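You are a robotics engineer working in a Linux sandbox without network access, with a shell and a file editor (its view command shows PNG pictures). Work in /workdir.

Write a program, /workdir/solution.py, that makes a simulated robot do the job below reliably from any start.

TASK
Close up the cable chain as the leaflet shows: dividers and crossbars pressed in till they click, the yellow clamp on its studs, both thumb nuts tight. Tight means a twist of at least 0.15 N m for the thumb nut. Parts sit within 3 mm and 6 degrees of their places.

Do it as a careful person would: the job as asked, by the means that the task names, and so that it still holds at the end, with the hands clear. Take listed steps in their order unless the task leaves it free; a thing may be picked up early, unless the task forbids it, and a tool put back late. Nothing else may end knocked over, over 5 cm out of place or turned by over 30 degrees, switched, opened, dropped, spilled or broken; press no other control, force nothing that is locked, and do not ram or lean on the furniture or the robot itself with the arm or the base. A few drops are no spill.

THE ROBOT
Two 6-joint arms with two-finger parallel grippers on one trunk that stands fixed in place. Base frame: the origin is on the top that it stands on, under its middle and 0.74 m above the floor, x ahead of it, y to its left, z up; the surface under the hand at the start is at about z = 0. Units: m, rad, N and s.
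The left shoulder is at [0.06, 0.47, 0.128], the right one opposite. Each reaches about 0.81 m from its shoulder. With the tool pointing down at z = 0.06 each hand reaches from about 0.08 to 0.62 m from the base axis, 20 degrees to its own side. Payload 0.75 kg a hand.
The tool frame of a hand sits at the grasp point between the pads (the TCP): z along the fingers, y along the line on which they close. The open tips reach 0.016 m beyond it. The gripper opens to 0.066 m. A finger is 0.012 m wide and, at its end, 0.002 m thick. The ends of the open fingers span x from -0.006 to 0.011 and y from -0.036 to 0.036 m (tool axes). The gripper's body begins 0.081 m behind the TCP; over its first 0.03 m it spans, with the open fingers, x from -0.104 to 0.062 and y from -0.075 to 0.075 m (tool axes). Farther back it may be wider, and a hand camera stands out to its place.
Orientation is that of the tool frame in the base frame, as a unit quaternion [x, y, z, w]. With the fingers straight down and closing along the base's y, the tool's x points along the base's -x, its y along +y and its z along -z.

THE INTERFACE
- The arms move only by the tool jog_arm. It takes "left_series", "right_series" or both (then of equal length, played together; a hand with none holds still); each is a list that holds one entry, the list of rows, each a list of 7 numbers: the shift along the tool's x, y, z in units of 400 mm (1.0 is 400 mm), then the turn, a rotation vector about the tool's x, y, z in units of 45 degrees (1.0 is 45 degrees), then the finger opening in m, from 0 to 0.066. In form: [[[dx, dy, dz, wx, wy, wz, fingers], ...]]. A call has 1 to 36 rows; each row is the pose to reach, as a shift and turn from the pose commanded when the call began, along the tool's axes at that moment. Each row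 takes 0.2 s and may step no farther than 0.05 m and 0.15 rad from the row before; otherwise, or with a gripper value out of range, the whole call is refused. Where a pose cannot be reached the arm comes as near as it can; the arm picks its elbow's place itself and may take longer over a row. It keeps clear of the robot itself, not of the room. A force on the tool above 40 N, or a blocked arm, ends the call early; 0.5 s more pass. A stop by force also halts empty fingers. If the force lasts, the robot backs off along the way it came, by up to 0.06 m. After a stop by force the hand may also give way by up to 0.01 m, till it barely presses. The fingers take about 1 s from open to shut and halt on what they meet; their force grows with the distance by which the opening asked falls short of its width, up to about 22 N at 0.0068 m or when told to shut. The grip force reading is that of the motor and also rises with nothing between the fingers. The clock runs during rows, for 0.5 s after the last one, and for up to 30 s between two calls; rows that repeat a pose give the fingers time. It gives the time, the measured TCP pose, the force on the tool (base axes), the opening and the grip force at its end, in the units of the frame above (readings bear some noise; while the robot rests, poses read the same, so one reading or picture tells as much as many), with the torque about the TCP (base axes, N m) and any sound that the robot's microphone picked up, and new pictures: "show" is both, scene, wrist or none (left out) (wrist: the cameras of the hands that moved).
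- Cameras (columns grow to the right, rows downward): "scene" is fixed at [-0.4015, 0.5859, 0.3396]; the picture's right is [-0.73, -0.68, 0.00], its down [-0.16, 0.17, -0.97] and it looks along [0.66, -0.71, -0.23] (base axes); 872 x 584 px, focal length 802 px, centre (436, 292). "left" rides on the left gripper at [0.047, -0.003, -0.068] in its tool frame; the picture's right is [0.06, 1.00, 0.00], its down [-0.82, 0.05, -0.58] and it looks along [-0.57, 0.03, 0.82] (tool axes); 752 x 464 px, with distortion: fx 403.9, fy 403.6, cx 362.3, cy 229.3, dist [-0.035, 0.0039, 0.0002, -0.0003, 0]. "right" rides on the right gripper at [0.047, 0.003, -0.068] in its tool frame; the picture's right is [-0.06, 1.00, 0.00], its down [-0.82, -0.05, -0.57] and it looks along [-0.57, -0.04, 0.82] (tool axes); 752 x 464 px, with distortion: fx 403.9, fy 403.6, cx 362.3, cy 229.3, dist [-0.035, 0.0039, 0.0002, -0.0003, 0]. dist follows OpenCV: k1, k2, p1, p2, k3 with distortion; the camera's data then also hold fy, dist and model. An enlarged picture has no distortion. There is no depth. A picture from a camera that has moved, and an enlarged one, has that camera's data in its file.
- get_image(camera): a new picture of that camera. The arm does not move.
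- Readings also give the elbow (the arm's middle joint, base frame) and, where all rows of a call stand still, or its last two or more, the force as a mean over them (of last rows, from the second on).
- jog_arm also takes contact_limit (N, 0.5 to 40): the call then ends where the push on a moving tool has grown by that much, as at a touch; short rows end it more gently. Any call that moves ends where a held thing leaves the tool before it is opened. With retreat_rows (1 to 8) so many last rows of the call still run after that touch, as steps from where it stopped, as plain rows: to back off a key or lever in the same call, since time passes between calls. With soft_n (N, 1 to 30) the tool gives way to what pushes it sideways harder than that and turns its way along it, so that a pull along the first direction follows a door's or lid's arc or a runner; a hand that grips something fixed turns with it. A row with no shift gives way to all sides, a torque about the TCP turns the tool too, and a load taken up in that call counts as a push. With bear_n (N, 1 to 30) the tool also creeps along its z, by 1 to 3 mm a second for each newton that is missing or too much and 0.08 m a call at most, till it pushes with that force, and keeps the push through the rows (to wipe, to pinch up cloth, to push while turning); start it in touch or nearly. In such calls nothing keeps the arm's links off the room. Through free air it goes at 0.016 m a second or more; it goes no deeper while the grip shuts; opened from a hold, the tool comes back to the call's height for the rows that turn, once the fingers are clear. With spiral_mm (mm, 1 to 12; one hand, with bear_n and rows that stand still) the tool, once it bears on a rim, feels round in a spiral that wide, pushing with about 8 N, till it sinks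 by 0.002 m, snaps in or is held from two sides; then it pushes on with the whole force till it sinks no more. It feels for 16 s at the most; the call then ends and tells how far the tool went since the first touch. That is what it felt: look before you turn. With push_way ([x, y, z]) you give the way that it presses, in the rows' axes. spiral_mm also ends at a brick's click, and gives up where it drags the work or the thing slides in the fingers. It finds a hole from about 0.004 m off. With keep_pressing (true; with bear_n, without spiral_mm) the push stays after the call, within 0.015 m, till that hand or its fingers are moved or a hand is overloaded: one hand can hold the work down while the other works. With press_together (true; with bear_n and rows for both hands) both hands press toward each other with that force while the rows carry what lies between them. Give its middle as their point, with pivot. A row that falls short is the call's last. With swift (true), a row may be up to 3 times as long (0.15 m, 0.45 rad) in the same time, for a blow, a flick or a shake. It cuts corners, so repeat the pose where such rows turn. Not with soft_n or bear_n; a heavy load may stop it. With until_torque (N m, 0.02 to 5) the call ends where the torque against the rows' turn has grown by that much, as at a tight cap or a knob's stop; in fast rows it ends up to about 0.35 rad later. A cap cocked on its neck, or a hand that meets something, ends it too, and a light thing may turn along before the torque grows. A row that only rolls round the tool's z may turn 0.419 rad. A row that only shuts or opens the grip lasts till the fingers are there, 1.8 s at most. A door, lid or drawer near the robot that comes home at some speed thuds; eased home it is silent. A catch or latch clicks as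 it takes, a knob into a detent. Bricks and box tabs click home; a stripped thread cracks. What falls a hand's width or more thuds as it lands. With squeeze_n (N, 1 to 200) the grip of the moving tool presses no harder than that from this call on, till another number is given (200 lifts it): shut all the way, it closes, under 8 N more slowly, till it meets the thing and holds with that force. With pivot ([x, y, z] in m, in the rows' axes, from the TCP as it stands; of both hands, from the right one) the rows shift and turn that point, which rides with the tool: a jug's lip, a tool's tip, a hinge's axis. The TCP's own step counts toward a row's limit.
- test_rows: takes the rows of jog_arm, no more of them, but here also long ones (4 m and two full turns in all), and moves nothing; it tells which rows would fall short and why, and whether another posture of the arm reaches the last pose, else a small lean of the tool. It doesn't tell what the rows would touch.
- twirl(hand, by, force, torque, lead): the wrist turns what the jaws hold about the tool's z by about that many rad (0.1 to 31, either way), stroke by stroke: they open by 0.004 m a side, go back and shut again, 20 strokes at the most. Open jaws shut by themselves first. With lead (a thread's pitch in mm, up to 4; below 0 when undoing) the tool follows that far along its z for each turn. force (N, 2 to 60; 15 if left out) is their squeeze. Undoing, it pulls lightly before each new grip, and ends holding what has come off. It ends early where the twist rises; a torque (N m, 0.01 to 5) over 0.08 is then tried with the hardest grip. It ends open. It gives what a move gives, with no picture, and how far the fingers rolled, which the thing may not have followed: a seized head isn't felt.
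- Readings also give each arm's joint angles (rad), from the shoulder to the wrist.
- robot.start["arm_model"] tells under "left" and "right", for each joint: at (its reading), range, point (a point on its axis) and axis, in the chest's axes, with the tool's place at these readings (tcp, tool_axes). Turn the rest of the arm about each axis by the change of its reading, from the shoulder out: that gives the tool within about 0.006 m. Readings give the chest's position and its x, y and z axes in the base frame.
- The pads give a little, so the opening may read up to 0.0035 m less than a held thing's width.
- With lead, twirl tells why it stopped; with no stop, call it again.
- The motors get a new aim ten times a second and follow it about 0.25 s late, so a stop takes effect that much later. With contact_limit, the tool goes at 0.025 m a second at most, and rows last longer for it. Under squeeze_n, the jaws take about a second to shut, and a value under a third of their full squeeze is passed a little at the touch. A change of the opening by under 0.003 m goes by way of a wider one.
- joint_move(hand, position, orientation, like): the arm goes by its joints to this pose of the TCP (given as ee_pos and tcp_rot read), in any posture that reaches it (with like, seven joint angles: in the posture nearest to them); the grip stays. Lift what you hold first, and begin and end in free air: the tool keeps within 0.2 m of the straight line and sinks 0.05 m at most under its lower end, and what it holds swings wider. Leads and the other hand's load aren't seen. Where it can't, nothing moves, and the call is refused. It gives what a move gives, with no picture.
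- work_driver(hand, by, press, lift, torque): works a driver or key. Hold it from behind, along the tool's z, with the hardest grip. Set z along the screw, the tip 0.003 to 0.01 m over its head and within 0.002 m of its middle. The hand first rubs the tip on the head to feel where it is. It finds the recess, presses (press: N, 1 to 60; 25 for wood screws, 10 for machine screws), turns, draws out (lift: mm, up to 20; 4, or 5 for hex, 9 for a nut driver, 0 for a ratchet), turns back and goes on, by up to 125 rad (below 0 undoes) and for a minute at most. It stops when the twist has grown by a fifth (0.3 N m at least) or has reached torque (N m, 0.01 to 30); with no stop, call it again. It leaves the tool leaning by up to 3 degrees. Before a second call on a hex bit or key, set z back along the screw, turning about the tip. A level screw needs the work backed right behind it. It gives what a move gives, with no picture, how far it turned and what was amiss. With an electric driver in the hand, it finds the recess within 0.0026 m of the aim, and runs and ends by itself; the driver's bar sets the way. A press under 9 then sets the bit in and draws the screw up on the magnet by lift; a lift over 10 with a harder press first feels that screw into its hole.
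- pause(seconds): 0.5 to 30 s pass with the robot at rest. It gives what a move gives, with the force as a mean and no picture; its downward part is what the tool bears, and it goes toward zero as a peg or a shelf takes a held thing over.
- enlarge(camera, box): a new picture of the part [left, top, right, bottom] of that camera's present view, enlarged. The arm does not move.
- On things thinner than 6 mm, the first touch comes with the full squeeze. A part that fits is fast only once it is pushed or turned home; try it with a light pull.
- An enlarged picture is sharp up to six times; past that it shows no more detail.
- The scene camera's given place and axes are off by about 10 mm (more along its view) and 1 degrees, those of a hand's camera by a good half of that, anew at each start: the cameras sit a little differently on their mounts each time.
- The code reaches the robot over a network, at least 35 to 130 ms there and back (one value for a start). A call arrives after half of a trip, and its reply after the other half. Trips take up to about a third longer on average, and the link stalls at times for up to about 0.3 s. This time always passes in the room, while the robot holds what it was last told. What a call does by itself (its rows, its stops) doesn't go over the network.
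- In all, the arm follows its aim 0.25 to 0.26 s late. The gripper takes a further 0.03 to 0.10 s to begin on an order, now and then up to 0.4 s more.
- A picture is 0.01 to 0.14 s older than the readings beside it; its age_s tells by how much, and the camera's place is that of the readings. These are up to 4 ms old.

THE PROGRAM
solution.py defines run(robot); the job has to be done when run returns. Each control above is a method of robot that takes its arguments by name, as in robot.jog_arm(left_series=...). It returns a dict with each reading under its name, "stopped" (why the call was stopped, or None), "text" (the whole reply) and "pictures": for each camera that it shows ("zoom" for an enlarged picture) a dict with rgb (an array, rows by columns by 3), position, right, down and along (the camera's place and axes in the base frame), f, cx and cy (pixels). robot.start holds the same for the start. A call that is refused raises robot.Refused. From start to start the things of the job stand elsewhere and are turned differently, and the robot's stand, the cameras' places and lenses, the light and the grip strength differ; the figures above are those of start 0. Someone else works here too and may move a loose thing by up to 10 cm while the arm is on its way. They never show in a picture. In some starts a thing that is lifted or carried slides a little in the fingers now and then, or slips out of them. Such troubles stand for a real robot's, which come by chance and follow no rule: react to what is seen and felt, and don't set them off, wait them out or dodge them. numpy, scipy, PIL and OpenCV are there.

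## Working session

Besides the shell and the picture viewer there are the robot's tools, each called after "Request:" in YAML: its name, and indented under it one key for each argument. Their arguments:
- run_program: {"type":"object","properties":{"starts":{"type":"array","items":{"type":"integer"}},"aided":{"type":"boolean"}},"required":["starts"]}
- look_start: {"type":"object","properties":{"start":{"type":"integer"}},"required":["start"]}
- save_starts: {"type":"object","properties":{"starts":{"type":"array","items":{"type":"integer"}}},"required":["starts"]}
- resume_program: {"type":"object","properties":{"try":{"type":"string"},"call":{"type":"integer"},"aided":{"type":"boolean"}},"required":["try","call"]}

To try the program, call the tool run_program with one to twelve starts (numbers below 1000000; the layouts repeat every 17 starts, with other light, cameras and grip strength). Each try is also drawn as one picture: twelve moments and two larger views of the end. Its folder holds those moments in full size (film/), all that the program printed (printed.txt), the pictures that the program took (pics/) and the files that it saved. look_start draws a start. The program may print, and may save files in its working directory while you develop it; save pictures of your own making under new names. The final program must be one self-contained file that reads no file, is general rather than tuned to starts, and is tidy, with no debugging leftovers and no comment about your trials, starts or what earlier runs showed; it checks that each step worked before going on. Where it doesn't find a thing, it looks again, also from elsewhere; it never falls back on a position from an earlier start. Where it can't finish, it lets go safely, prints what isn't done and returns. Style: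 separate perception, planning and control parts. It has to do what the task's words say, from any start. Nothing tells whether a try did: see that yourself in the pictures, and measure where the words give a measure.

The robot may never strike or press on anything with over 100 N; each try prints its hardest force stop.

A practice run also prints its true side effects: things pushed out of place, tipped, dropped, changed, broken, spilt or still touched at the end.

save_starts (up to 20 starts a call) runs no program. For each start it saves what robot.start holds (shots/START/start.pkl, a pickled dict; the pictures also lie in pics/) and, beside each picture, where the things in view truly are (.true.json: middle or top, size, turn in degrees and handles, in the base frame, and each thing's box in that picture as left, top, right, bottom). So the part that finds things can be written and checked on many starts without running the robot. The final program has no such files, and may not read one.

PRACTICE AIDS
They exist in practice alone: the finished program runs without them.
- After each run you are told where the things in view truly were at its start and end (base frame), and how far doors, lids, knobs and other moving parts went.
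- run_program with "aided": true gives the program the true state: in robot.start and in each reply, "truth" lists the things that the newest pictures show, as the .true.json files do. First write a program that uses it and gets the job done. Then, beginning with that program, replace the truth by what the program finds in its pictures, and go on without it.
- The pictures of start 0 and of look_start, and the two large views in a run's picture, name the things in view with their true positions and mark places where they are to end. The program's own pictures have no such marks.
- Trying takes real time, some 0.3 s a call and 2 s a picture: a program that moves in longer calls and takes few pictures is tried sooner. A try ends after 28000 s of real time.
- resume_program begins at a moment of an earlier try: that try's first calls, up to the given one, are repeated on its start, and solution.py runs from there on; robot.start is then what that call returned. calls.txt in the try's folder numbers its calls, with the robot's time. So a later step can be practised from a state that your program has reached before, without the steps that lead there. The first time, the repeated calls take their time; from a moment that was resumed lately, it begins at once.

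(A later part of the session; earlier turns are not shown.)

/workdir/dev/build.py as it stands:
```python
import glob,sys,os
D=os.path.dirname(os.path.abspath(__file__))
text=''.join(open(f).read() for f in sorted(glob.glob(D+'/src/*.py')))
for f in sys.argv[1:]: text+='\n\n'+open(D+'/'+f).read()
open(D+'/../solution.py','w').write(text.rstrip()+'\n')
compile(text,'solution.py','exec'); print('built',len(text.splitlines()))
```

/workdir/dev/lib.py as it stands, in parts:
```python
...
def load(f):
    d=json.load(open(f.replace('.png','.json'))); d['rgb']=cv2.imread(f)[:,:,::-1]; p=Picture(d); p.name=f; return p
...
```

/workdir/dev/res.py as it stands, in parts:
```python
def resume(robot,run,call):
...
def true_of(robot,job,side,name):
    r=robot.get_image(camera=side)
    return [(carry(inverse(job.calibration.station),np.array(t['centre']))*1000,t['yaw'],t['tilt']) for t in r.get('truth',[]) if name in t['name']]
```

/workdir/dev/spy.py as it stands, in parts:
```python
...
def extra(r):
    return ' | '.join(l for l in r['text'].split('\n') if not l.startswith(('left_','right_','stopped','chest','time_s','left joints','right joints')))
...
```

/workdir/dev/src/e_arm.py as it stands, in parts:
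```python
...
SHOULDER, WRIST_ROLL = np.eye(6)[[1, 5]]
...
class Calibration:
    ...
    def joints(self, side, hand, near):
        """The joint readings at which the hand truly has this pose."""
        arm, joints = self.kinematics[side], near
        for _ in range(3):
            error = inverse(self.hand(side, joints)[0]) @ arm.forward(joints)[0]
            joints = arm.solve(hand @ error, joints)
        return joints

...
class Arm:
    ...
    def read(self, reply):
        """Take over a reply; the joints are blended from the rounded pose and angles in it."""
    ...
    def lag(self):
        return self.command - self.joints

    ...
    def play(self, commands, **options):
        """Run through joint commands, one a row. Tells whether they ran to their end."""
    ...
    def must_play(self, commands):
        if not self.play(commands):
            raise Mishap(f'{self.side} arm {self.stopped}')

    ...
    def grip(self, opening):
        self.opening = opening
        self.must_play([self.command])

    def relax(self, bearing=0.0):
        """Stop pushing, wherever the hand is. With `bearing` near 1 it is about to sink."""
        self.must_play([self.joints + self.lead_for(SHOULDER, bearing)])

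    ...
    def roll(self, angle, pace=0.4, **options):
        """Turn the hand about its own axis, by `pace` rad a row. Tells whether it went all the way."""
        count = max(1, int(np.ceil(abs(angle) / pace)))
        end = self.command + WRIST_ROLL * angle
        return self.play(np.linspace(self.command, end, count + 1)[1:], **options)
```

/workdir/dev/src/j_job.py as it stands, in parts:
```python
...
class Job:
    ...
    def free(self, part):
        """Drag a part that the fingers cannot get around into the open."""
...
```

```bash
cd /workdir/dev; grep -h "tighten" ../runs/04[56]*/trace.txt ../runs/03[89]*/trace.txt | awk '{print $5,$7}' | sort | uniq -c | tr '\n' ';'; echo; grep -h " roll " ../runs/046_start214/trace.txt | tr -s ' ' | cut -c1-90 | head -14; cat sl.py | head -30
```

```text
      1 True 0.08;      1 True 0.11;      1 True 0.14;      1 True 0.23;      2 True 0.30;      3 True 0.31;      2 True 0.32;      3 True 0.33;      3 True 0.34;      2 True 0.35;      1 True 0.36;      1 True 0.37;      1 True 0.38;      1 True 0.39;
[453 630s p87] roll True j 2.30 twist 0.09 gap 22.4 [ -57.9 -214.5 47.4]
[457 640s p87] roll True j 2.33 twist 0.07 gap 22.4 [ -57.8 -214.1 46.6]
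[461 648s p87] roll True j 2.34 twist 0.06 gap 22.4 [ -57.8 -214.4 46.2]
[465 658s p87] roll True j 2.35 twist 0.07 gap 22.4 [ -57.7 -214.8 46.1]
[469 668s p87] roll True j 2.36 twist 0.06 gap 22.4 [ -57.6 -214.6 46. ]
[473 678s p87] roll True j 2.36 twist 0.07 gap 22.6 [ -57.8 -214.8 45.6]
[477 687s p87] roll True j 2.39 twist 0.07 gap 22.6 [ -57.8 -214.3 45.4]
[481 696s p87] roll True j 2.40 twist 0.14 gap 22.6 [ -57.7 -214.5 45.1]
[486 702s p87] roll False j -1.94 twist 0.00 gap 22.4 [ -57.8 -215.2 45.6]
[537 764s p95] roll True j 2.34 twist 0.10 gap 22.9 [ 58. -214.9 49.2]
[541 773s p95] roll True j 2.35 twist -0.01 gap 22.8 [ 58.3 -214.5 48.3]
[545 783s p95] roll True j 2.36 twist 0.07 gap 22.8 [ 58.1 -214.9 47.3]
[549 793s p95] roll True j 2.37 twist 0.05 gap 22.6 [ 58. -215. 46.6]
[553 803s p95] roll True j 2.40 twist 0.06 gap 22.4 [ 57.8 -215.4 45.9]
import glob,re,sys,numpy as np
for d in sorted(glob.glob('/workdir/runs/0[3-9]*/trace.txt')):
    L=open(d).read().split('\n'); out=[]; held=False; n=0; kind=''
    for l in L:
        if '=====' in l: kind=l.split('===== ')[1][:3]
        if 'picked' in l: held=True; n+=1
        if re.search('release|RECOVER',l): held=False
        if 'left the tool' in l and '!' in l or 'slipped out' in l: out.append('%s#%d:OUT'%(kind,n))
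        m=re.search(r'fit .* change \[(.*)\]',l)
        if held and m:
            v=np.array(m.group(1).split(),float)
            if np.abs(v[:3]).max()>2.6 or np.abs(v[3:5]).max()>4: out.append('%s#%d:%s'%(kind,n,v.round().astype(int)))
    if out: print(d.split('/')[-2],*out[:7])
```

```bash
cd /workdir/dev; cat > t50.py <<'E'
import pickle,glob,sys,numpy as np
from scipy.spatial.transform import Rotation as R
for d in sorted(sum([glob.glob('/workdir/runs/%s*/log.pkl'%a) for a in sys.argv[1:]],[])):
    L=pickle.load(open(d,'rb')); seq=[]; out=[]; free=[]
    for i,(n,kw,r) in enumerate(L):
        side=[s for s in('left','right') if s+'_series' in kw]
        ist=False
        if n=='jog_arm' and side:
            s=side[0]; rows=np.array(kw[s+'_series'][0])
            tw=-np.dot(r[s+'_moment'],R.from_quat(r[s+'_tcp_rot']).as_matrix()[:,2])
            if len(rows)==4 and np.ptp(rows,axis=0).max()==0 and abs(abs(rows[0,5])*np.pi/4-0.08)<.002:
                ist=True; seq.append('%.2f%s'%(tw,'!' if r['stopped'] else '')+('/%.1f'%(r[s+'_finger_gap']*1000) if '-g' in sys.argv else ''))
            elif 'until_torque' in kw and not r['stopped']: free.append(tw)
        if not ist and seq: out.append(' '.join(seq)); seq=[]
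    print(d.split('/')[-2],'free %.2f'%np.median(free) if free else '',' | '.join(out))
E
python3 t50.py 035 036 037 038 039 045 046
```

```text
035_start154 free 0.04 -0.01 0.00 -0.01 0.05 -0.01 -0.00 0.04 0.05 0.06 | 0.07 0.04 0.06 0.09 -0.01 0.01 0.04 0.04 0.07 | 0.12 0.04 0.07 0.31 | 0.21 0.14 0.11 0.22 0.30
035_start155 free 0.05 0.04 0.04 -0.02 0.01 0.01 0.02 0.02 0.02 0.02 | 0.02 0.02 0.01 -0.01 0.06 -0.01 0.04 -0.03 0.00 | 0.08 0.07 -0.02 0.04 -0.01 0.03 0.12 0.01 -0.00 | 0.02 0.00 0.08 0.05 0.01 0.05 0.01 0.02 0.01 | 0.23 0.17 0.14 0.08 0.17 0.30 0.28 0.35 | 0.09 0.08 0.10 0.06 0.09 0.09 0.07 0.05 0.02 | 0.08 0.06 0.05 0.07 -0.00 0.09 0.03 0.09 0.02 | 0.04 0.04 0.02 0.09 -0.02 0.12 0.07 0.02 -0.00 | 0.01 0.00 0.05 0.01 0.03 -0.01 -0.01 0.03 -0.01 | 0.05 0.02 0.00 0.06 0.09 0.05 0.08 0.04 0.04 | 0.16 0.14 0.16 0.28 0.33
035_start156  
035_start158  
035_start160  
035_start161  
035_start162 free 0.05 0.02 -0.02 0.01 0.02 0.02 0.04 0.04 0.00 0.02 | 0.08 0.06 0.04 0.12 0.11 -0.04 0.06 0.08 0.05 | 0.29 0.32
035_start163  
035_start165 free 0.03 0.08 0.10 0.09 0.11 0.07 0.02 0.05 0.09 0.09 | 0.06 0.03 0.01 -0.00 0.00 0.03 0.00 0.08 0.07 | 0.04 0.04 0.04 0.02 0.04 0.03 0.06 0.06 0.00 | 0.05 0.02 0.01 0.06 0.00 0.02 -0.01 0.04 0.03 | 0.07 0.04 0.07 0.05 -0.01 0.06 0.06 0.03 0.04 | 0.06 0.06 0.04 0.09 -0.01 0.04 0.01 0.01 0.08 | 0.28 0.12 0.07 0.11 0.18 0.24 0.23 0.18 0.15 | 0.20 0.23 0.26 0.25 0.20 0.19 0.13 0.14 0.26
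035_start166  
035_start167  
035_start169  
036_start16  
037_start173 free 0.03 0.26 0.29 0.23 0.02 0.10 0.18 -0.03! | 0.33
037_start178 free 0.04 0.15 0.10 0.22 0.20 0.36
037_start179 free 0.05 0.28 0.36
037_start186 free 0.06 0.20 0.12 0.16 0.25 0.26 0.25 0.08 0.11 0.25 | 0.21 0.25 0.16 0.12 0.08 0.11 0.23 0.26 0.20
038_start190 free 0.04 0.26 0.20 0.20 0.16 0.10 0.15 0.22 0.22 0.23 | 0.09 0.14 0.14 0.17 0.21 0.35
038_start195 free 0.05 0.28 0.30 | 0.20 0.23 0.13 0.19 0.25 0.31
038_start196 free 0.04 0.33 | 0.23 0.28 0.36
038_start197 free 0.07 0.34 | 0.20 0.12 0.22 0.34
039_start204  
039_start208 free 0.05 0.16 0.12 0.23 0.35 | 0.23 0.22 0.14 0.20 0.31
045_start211 free 0.08 0.25 0.22 0.12 0.15 0.29 0.37 | 0.19 0.16 0.18 0.33
045_start212 free 0.04 0.30 0.27 0.38 | 0.11 0.12 0.25 0.23 0.28 0.33
045_start213 free 0.04 0.14 0.10 0.15 0.26 0.28 0.21 0.17 0.16 0.11 | 0.12 0.15 0.21 0.20 0.25 0.22 0.21 0.22 0.14
046_start214 free 0.07 0.27 0.19 0.16 0.31 | 0.32
046_start215 free 0.06 0.27 0.34 | 0.15 0.27 0.39
046_start216 free 0.03 0.28 0.30 | 0.22 0.27 0.26 0.15 0.08 0.08 0.28 0.32
046_start221 free 0.06 0.23 0.20 0.15 0.20 0.20 0.29 0.15 0.24 0.08
```

```bash
cd /workdir/dev; cat res.py; grep -n "roll\|tighten" ../runs/046_start221/trace.txt | tr -s ' ' | cut -c1-100 | tail -5; python3 - <<'E'
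import pickle,glob,numpy as np
for d in sorted(glob.glob('/workdir/runs/03[5-9]*/log.pkl')+glob.glob('/workdir/runs/04[56]*/log.pkl')):
    L=pickle.load(open(d,'rb'))
    f=[(r['right_finger_force'],r['right_finger_gap']) for n,kw,r in L if 'until_torque' in kw and 'right_series' in kw]
    if f: print(d.split('/')[-2],np.median(f,0))
E
tail -12 ../runs/046_start221/calls.txt | cut -c1-200
```

```text
def resume(robot,run,call):
    import glob
    snaps=[s for s in pickle.load(open(glob.glob('/workdir/runs/'+run+'*')[0]+'/snaps.pkl','rb')) if s['call']<=call]
    st=pickle.load(open('/workdir/shots/0/start.pkl','rb'))
    now=robot.start
    robot.start={**st,**{k:v for k,v in now.items() if k!='pictures'}}
    job=Job(robot); restore(job,snaps[-1])
    for a in job.arms:
        a.read({**now,'heard':None}); a.opening=0.0 if now[a.side+'_finger_force']>5 else max(a.gap,0.0); a.anchor()
    return job
def true_of(robot,job,side,name):
    r=robot.get_image(camera=side)
    return [(carry(inverse(job.calibration.station),np.array(t['centre']))*1000,t['yaw'],t['tilt']) for t in r.get('truth',[]) if name in t['name']]
588:[460 682s p84] roll True j 2.29 twist 0.06 gap 22.4 [ -58. -214.9 45. ]
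589:[464 691s p84] roll True j 2.28 twist 0.05 gap 22.4 [ -57.7 -215.1 43.5]
590:[468 701s p84] roll True j 2.30 twist 0.11 gap 22.4 [ -58. -214.2 42.9]
592:[473 708s p84] roll False j -2.05 twist 0.03 gap 22.4 [ -58.3 -215.2 42.7]
596:[487 726s p84] tighten True twist 0.08
035_start154 [3.30e+01 2.23e-02]
035_start155 [3.315e+01 2.245e-02]
035_start161 [3.32e+01 2.24e-02]
035_start162 [3.315e+01 2.240e-02]
035_start165 [2.305e+01 2.250e-02]
037_start173 [3.29e+01 2.26e-02]
037_start178 [2.81e+01 2.23e-02]
037_start179 [3.20e+01 2.24e-02]
037_start186 [2.39e+01 2.26e-02]
038_start190 [2.39e+01 2.27e-02]
038_start195 [3.29e+01 2.26e-02]
038_start196 [3.30e+01 2.25e-02]
038_start197 [3.29e+01 2.23e-02]
039_start208 [3.30e+01 2.24e-02]
045_start211 [3.295e+01 2.240e-02]
045_start212 [3.290e+01 2.265e-02]
045_start213 [21.15    0.0226]
046_start214 [2.90e+01 2.24e-02]
046_start215 [2.985e+01 2.240e-02]
046_start216 [2.59e+01 2.25e-02]
046_start221 [21.1     0.0224]
538 870.5 s jog_arm
539 871.3 s jog_arm
540 872.2 s jog_arm
541 873.9 s jog_arm
542 874.7 s joint_move
543 875.5 s joint_move
544 876.5 s jog_arm
545 877.2 s jog_arm
546 878.6 s jog_arm
547 882.9 s jog_arm
548 882.9 s get_image
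549 892.7 s jog_arm
```

```bash
cd /workdir/dev; sed -n 590,597p ../runs/046_start221/trace.txt | tr -s ' ' | cut -c1-150; sed -n 470,488p ../runs/046_start221/calls.txt | cut -c1-100; cat > x2.py <<'E'
def go(robot):
    job=resume(robot,'046_start221',477); arm=job.arms[1]; w=job.workers[arm]
    def yaw(): return [round(y,1) for p,y,t in true_of(robot,job,'right','nut') if p[2]>30]
    def mean_twist():
        v=[]
        for _ in range(5): arm.read(robot.pause(seconds=0.5)); v.append(arm.twist)
        return np.mean(v)
    print('start',arm.gap,arm.joints[5],yaw(),arm.fingertips*1000)
    arm.grip(0.0); print('shut',arm.gap,yaw(),'%.3f'%mean_twist())
    for k in range(16):
        arm.must_play([arm.command+0.05*WRIST_ROLL]*4); print('+ j %.3f lag %.4f twist %.3f gap %.1f'%(arm.joints[5],arm.lag[5],mean_twist(),arm.gap*1000),yaw())
    for k in range(16):
        arm.play([arm.command-0.05*WRIST_ROLL]*4); print('- j %.3f lag %.4f twist %.3f gap %.1f'%(arm.joints[5],arm.lag[5],mean_twist(),arm.gap*1000),yaw())
E
python3 build.py spy.py res.py x2.py
```

```text
[468 701s p84] roll True j 2.30 twist 0.11 gap 22.4 [ -58. -214.2 42.9]
[472 708s p84] ! stopped in row 3 (right hand): the torque grew by the amount asked; the commanded pose is None
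[473 708s p84] roll False j -2.05 twist 0.03 gap 22.4 [ -58.3 -215.2 42.7]
[476 711s p84] move r off [0.4 1. 0.7] bias [ 1. -1. 3. -0. 3. -2.]
[476 711s p84] aim 0 calls [-0.3 0.3 -0. ]
[477 712s p84] sink 4.2 0N tips [ -56.5 -215.1 43.8] F [-2.7 -2.7 1.6]
[487 726s p84] tighten True twist 0.08
[490 729s p84] move r off [-0.9 -1.2 -0.3] bias [ 1. -2. 2. -0. 2. -2.]
470 705.1 s jog_arm
471 706.3 s jog_arm
472 707.5 s jog_arm
473 708.3 s joint_move
474 709.3 s jog_arm
475 710.0 s jog_arm
476 711.0 s jog_arm
477 712.0 s jog_arm
478 713.2 s jog_arm
479 714.5 s jog_arm
480 715.9 s jog_arm
481 717.3 s jog_arm
482 718.7 s jog_arm
483 720.1 s jog_arm
484 721.5 s jog_arm
485 722.9 s jog_arm
486 724.2 s jog_arm
487 725.6 s jog_arm
488 726.4 s jog_arm
built 2396
```

Request:
resume_program:
  try: "046_start221"
  call: 477
  aided: true

```text
start 221: the program ran to its end; ended at 940 s after 234 calls; force stops 0; side effects: duct nut1 is still touched; picture: runs/047_start221/film.png
truly, at the start (base frame, m): hose clamp middle [0.254, -0.441, 0.009], turned -126.0 degrees; hose divider middle [0.205, 0.085, 0.026], turned 0.0 degrees; hose divider middle [0.205, 0.041, 0.026], turned 0.0 degrees; hose divider middle [0.205, -0.003, 0.026], turned 0.0 degrees; hose divider middle [0.205, -0.047, 0.026], turned 0.0 degrees; hose divider middle [0.205, -0.091, 0.026], turned 0.0 degrees; hose divider middle [0.205, -0.135, 0.026], turned 0.0 degrees; crossbar middle [0.136, 0.229, 0.004], turned 34.0 degrees; crossbar middle [0.216, 0.307, 0.012], turned 2.0 degrees; crossbar middle [0.26, 0.23, 0.009], turned -2.0 degrees; crossbar middle [0.352, 0.308, 0.012], turned -1.0 degrees; crossbar middle [0.43, 0.242, 0.009], turned 2.0 degrees; thumb nut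 middle [0.453, -0.04, 0.008], turned 101.0 degrees; thumb nut middle [0.411, -0.265, 0.009], turned -167.0 degrees; cable chain leaflet middle [0.596, -0.009, 0.133], turned -87.0 degrees
truly, at the end (base frame, m): hose clamp middle [0.355, -0.24, 0.025], turned -90.0 degrees; hose divider middle [0.372, 0.065, 0.023], turned -90.0 degrees; hose divider middle [0.338, 0.065, 0.023], turned 90.0 degrees; hose divider middle [0.338, -0.175, 0.023], turned -89.0 degrees; hose divider middle [0.372, -0.055, 0.023], turned 90.0 degrees; hose divider middle [0.338, -0.055, 0.023], turned 90.0 degrees; crossbar middle [0.355, 0.065, 0.05], turned 90.0 degrees; crossbar middle [0.355, 0.005, 0.05], turned -90.0 degrees; crossbar middle [0.355, -0.175, 0.05], turned 90.0 degrees; crossbar middle [0.355, -0.055, 0.05], turned 90.0 degrees; crossbar middle [0.355, -0.115, 0.05], turned -90.0 degrees; thumb nut middle [0.297, -0.24, 0.042], turned -19.0 degrees; thumb nut middle [0.411, -0.265, 0.009], turned -167.0 degrees; cable chain leaflet middle [0.596, -0.009, 0.133], turned -87.0 degrees
start 0.0416 -2.3967491841616813 [-34.0] [ -56.1 -215.6   43.4]
shut 0.023 [-34.0] 0.031
+ j -2.362 lag 0.0143 twist 0.093 gap 23.0 [-34.0]
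+ j -2.318 lag 0.0208 twist 0.173 gap 23.0 [-35.0]
+ j -2.255 lag 0.0078 twist 0.088 gap 23.0 [-35.0]
+ j -2.211 lag 0.0134 twist 0.120 gap 23.0 [-35.0]
+ j -2.146 lag -0.0011 twist -0.018 gap 22.7 [-35.0]
+ j -2.107 lag 0.0097 twist 0.003 gap 22.7 [-35.0]
+ j -2.060 lag 0.0127 twist 0.094 gap 22.4 [-35.0]
+ j -2.007 lag 0.0094 twist 0.119 gap 22.4 [-35.0]
+ j -1.970 lag 0.0227 twist 0.173 gap 22.7 [-36.0]
+ j -1.919 lag 0.0215 twist 0.133 gap 22.7 [-37.0]
+ j -1.866 lag 0.0187 twist 0.170 gap 23.0 [-37.0]
+ j -1.817 lag 0.0197 twist 0.114 gap 23.0 [-38.0]
+ j -1.764 lag 0.0167 twist 0.132 gap 23.0 [-38.0]
+ j -1.712 lag 0.0146 twist 0.111 gap 23.0 [-38.0]
+ j -1.657 lag 0.0097 twist 0.101 gap 23.0 [-38.0]
+ j -1.604 lag 0.0063 twist 0.067 gap 22.7 [-38.0]
- j -1.634 lag -0.0132 twist -0.130 gap 23.0 [-38.0]
- j -1.682 lag -0.0155 twist -0.082 gap 23.0 [-37.0]
- j -1.740 lag -0.0075 twist -0.016 gap 23.0 [-37.0]
- j -1.785 lag -0.0125 twist -0.112 gap 23.0 [-37.0]
- j -1.839 lag -0.0086 twist -0.026 gap 23.0 [-36.0]
- j -1.890 lag -0.0077 twist -0.062 gap 22.7 [-36.0]
- j -1.939 lag -0.0084 twist -0.036 gap 22.7 [-36.0]
- j -1.989 lag -0.0089 twist 0.005 gap 22.4 [-36.0]
- j -2.035 lag -0.0124 twist -0.061 gap 22.4 [-35.0]
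- j -2.086 lag -0.0115 twist -0.087 gap 22.4 [-34.0]
- j -2.133 lag -0.0147 twist -0.095 gap 22.4 [-33.0]
- j -2.183 lag -0.0144 twist -0.068 gap 22.4 [-30.0]
- j -2.238 lag -0.0098 twist -0.086 gap 22.4 [-27.0]
- j -2.283 lag -0.0144 twist -0.099 gap 22.4 [-24.0]
- j -2.341 lag -0.0069 twist -0.098 gap 22.4 [-21.0]
- j -2.388 lag -0.0092 twist -0.070 gap 22.4 [-19.0]
calls 234 pics 34 cpu 2
```

```bash
cd /workdir/dev; grep -n "roll\|tighten" ../runs/046_start215/trace.txt | tr -s ' ' | cut -c1-100 | sed -n 7,11p; cat > x2.py <<'E'
def go(robot):
    job=resume(robot,'046_start221',477); arm=job.arms[1]; w=job.workers[arm]
    def yaw(): return [round(y,1) for p,y,t in true_of(robot,job,'right','nut') if p[2]>30]
    def show(tag): print('%s j %.1f lag %.4f tw %.2f gap %.1f'%(tag,np.degrees(arm.joints[5]),arm.lag[5],arm.twist,arm.gap*1000),yaw())
    arm.roll(1.2); arm.grip(0.0); show('shut')
    arm.roll(-1.2,pace=.15); show('back')
    for k in range(3): arm.play([arm.command-0.05*WRIST_ROLL]); show('-')
    y=yaw()[0]; arm.roll(np.radians(y+18),pace=.1); show('near')
    for k in range(16):
        arm.play([arm.command+0.035*WRIST_ROLL]); show('+')
    for k in range(3):
        arm.roll(0.52,pace=.3); show('fast')
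    for k in range(2):
        arm.roll(0.83,pace=.415); show('faster')
    arm.relax(); arm.grip(0.041); show('open'); arm.roll(-3.0); 
    r=robot.twirl(hand='right',by=1.5,force=60,torque=0.3); arm.read(r); print(extra(r)); show('twirl')
E
python3 build.py spy.py res.py x2.py
```

```text
447:[414 586s p79] roll True j 2.49 twist 0.05 gap 22.4 [ -58.3 -215.2 44.2]
448:[418 596s p79] roll True j 2.50 twist 0.01 gap 22.4 [ -58.3 -215.6 44.3]
450:[423 602s p79] roll False j -1.76 twist 0.01 gap 22.4 [ -58.9 -214.1 44.2]
451:[428 608s p79] tighten True twist 0.34
488:[469 645s p85] roll True j 2.27 twist 0.05 gap 22.7 [ 57.9 -215.1 48.1]
built 2399
```

Request:
resume_program:
  try: "046_start221"
  call: 477
  aided: true

```text
start 221: the program ran to its end; ended at 756 s after 65 calls; force stops 0; side effects: none; picture: runs/048_start221/film.png
truly, at the start (base frame, m): hose clamp middle [0.254, -0.441, 0.009], turned -126.0 degrees; hose divider middle [0.205, 0.085, 0.026], turned 0.0 degrees; hose divider middle [0.205, 0.041, 0.026], turned 0.0 degrees; hose divider middle [0.205, -0.003, 0.026], turned 0.0 degrees; hose divider middle [0.205, -0.047, 0.026], turned 0.0 degrees; hose divider middle [0.205, -0.091, 0.026], turned 0.0 degrees; hose divider middle [0.205, -0.135, 0.026], turned 0.0 degrees; crossbar middle [0.136, 0.229, 0.004], turned 34.0 degrees; crossbar middle [0.216, 0.307, 0.012], turned 2.0 degrees; crossbar middle [0.26, 0.23, 0.009], turned -2.0 degrees; crossbar middle [0.352, 0.308, 0.012], turned -1.0 degrees; crossbar middle [0.43, 0.242, 0.009], turned 2.0 degrees; thumb nut middle [0.453, -0.04, 0.008], turned 101.0 degrees; thumb nut middle [0.411, -0.265, 0.009], turned -167.0 degrees; cable chain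 leaflet middle [0.596, -0.009, 0.133], turned -87.0 degrees
truly, at the end (base frame, m): hose clamp middle [0.355, -0.24, 0.025], turned -90.0 degrees; hose divider middle [0.372, 0.065, 0.023], turned -90.0 degrees; hose divider middle [0.338, 0.065, 0.023], turned 90.0 degrees; hose divider middle [0.338, -0.175, 0.023], turned -89.0 degrees; hose divider middle [0.372, -0.055, 0.023], turned 90.0 degrees; hose divider middle [0.338, -0.055, 0.023], turned 90.0 degrees; hose divider middle [0.372, -0.175, 0.023], turned -90.0 degrees; crossbar middle [0.355, 0.065, 0.05], turned 90.0 degrees; crossbar middle [0.355, 0.005, 0.05], turned -90.0 degrees; crossbar middle [0.355, -0.175, 0.05], turned 90.0 degrees; crossbar middle [0.355, -0.055, 0.05], turned 90.0 degrees; crossbar middle [0.355, -0.115, 0.05], turned -90.0 degrees; thumb nut middle [0.297, -0.24, 0.042], turned -39.0 degrees; thumb nut middle [0.411, -0.265, 0.009], turned -167.0 degrees; cable chain leaflet middle [0.596, -0.009, 0.133], turned -87.0 degrees
shut j -68.5 lag -0.0020 tw 0.01 gap 23.0 [-34.0]
back j -136.7 lag -0.0115 tw -0.05 gap 22.4 [11.0]
- j -139.7 lag -0.0095 tw 0.01 gap 22.4 [14.0]
- j -142.7 lag -0.0065 tw -0.01 gap 22.4 [17.0]
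- j -145.5 lag -0.0088 tw -0.05 gap 22.4 [20.0]
near j -109.0 lag 0.0178 tw 0.16 gap 22.4 [-16.0]
+ j -106.7 lag 0.0128 tw 0.17 gap 22.4 [-17.0]
+ j -104.7 lag 0.0132 tw 0.09 gap 22.4 [-19.0]
+ j -102.8 lag 0.0149 tw 0.19 gap 22.4 [-21.0]
+ j -100.9 lag 0.0164 tw 0.20 gap 22.4 [-22.0]
+ j -99.0 lag 0.0188 tw 0.22 gap 22.4 [-24.0]
+ j -96.7 lag 0.0134 tw 0.23 gap 22.4 [-26.0]
+ j -95.1 lag 0.0212 tw 0.23 gap 22.4 [-27.0]
+ j -93.2 lag 0.0224 tw 0.24 gap 22.4 [-29.0]
+ j -91.3 lag 0.0242 tw 0.27 gap 22.4 [-30.0]
+ j -89.4 lag 0.0254 tw 0.25 gap 22.4 [-31.0]
+ j -87.5 lag 0.0277 tw 0.27 gap 22.4 [-32.0]
+ j -85.3 lag 0.0248 tw 0.29 gap 22.4 [-33.0]
+ j -83.3 lag 0.0247 tw 0.33 gap 22.7 [-34.0]
+ j -81.3 lag 0.0254 tw 0.27 gap 22.7 [-35.0]
+ j -79.2 lag 0.0230 tw 0.29 gap 22.7 [-35.0]
+ j -76.8 lag 0.0166 tw 0.25 gap 22.7 [-35.0]
fast j -47.4 lag 0.0228 tw 0.21 gap 20.8 [-37.0]
fast j -18.2 lag 0.0341 tw 0.21 gap 14.7 [-38.0]
fast j 12.7 lag 0.0138 tw 0.11 gap 5.4 [-38.0]
faster j 35.0 lag 0.0012 tw 0.01 gap 0.0 [-38.0]
faster j 82.0 lag 0.0110 tw -0.02 gap 0.0 [-38.0]
open j 81.9 lag 0.0001 tw -0.09 gap 32.3 [-39.0]
fingers rolled: 0.0 | strokes: 0
twirl j -90.7 lag 0.0123 tw 0.04 gap 0.0 [-39.0]
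calls 65 pics 30 cpu 1
```

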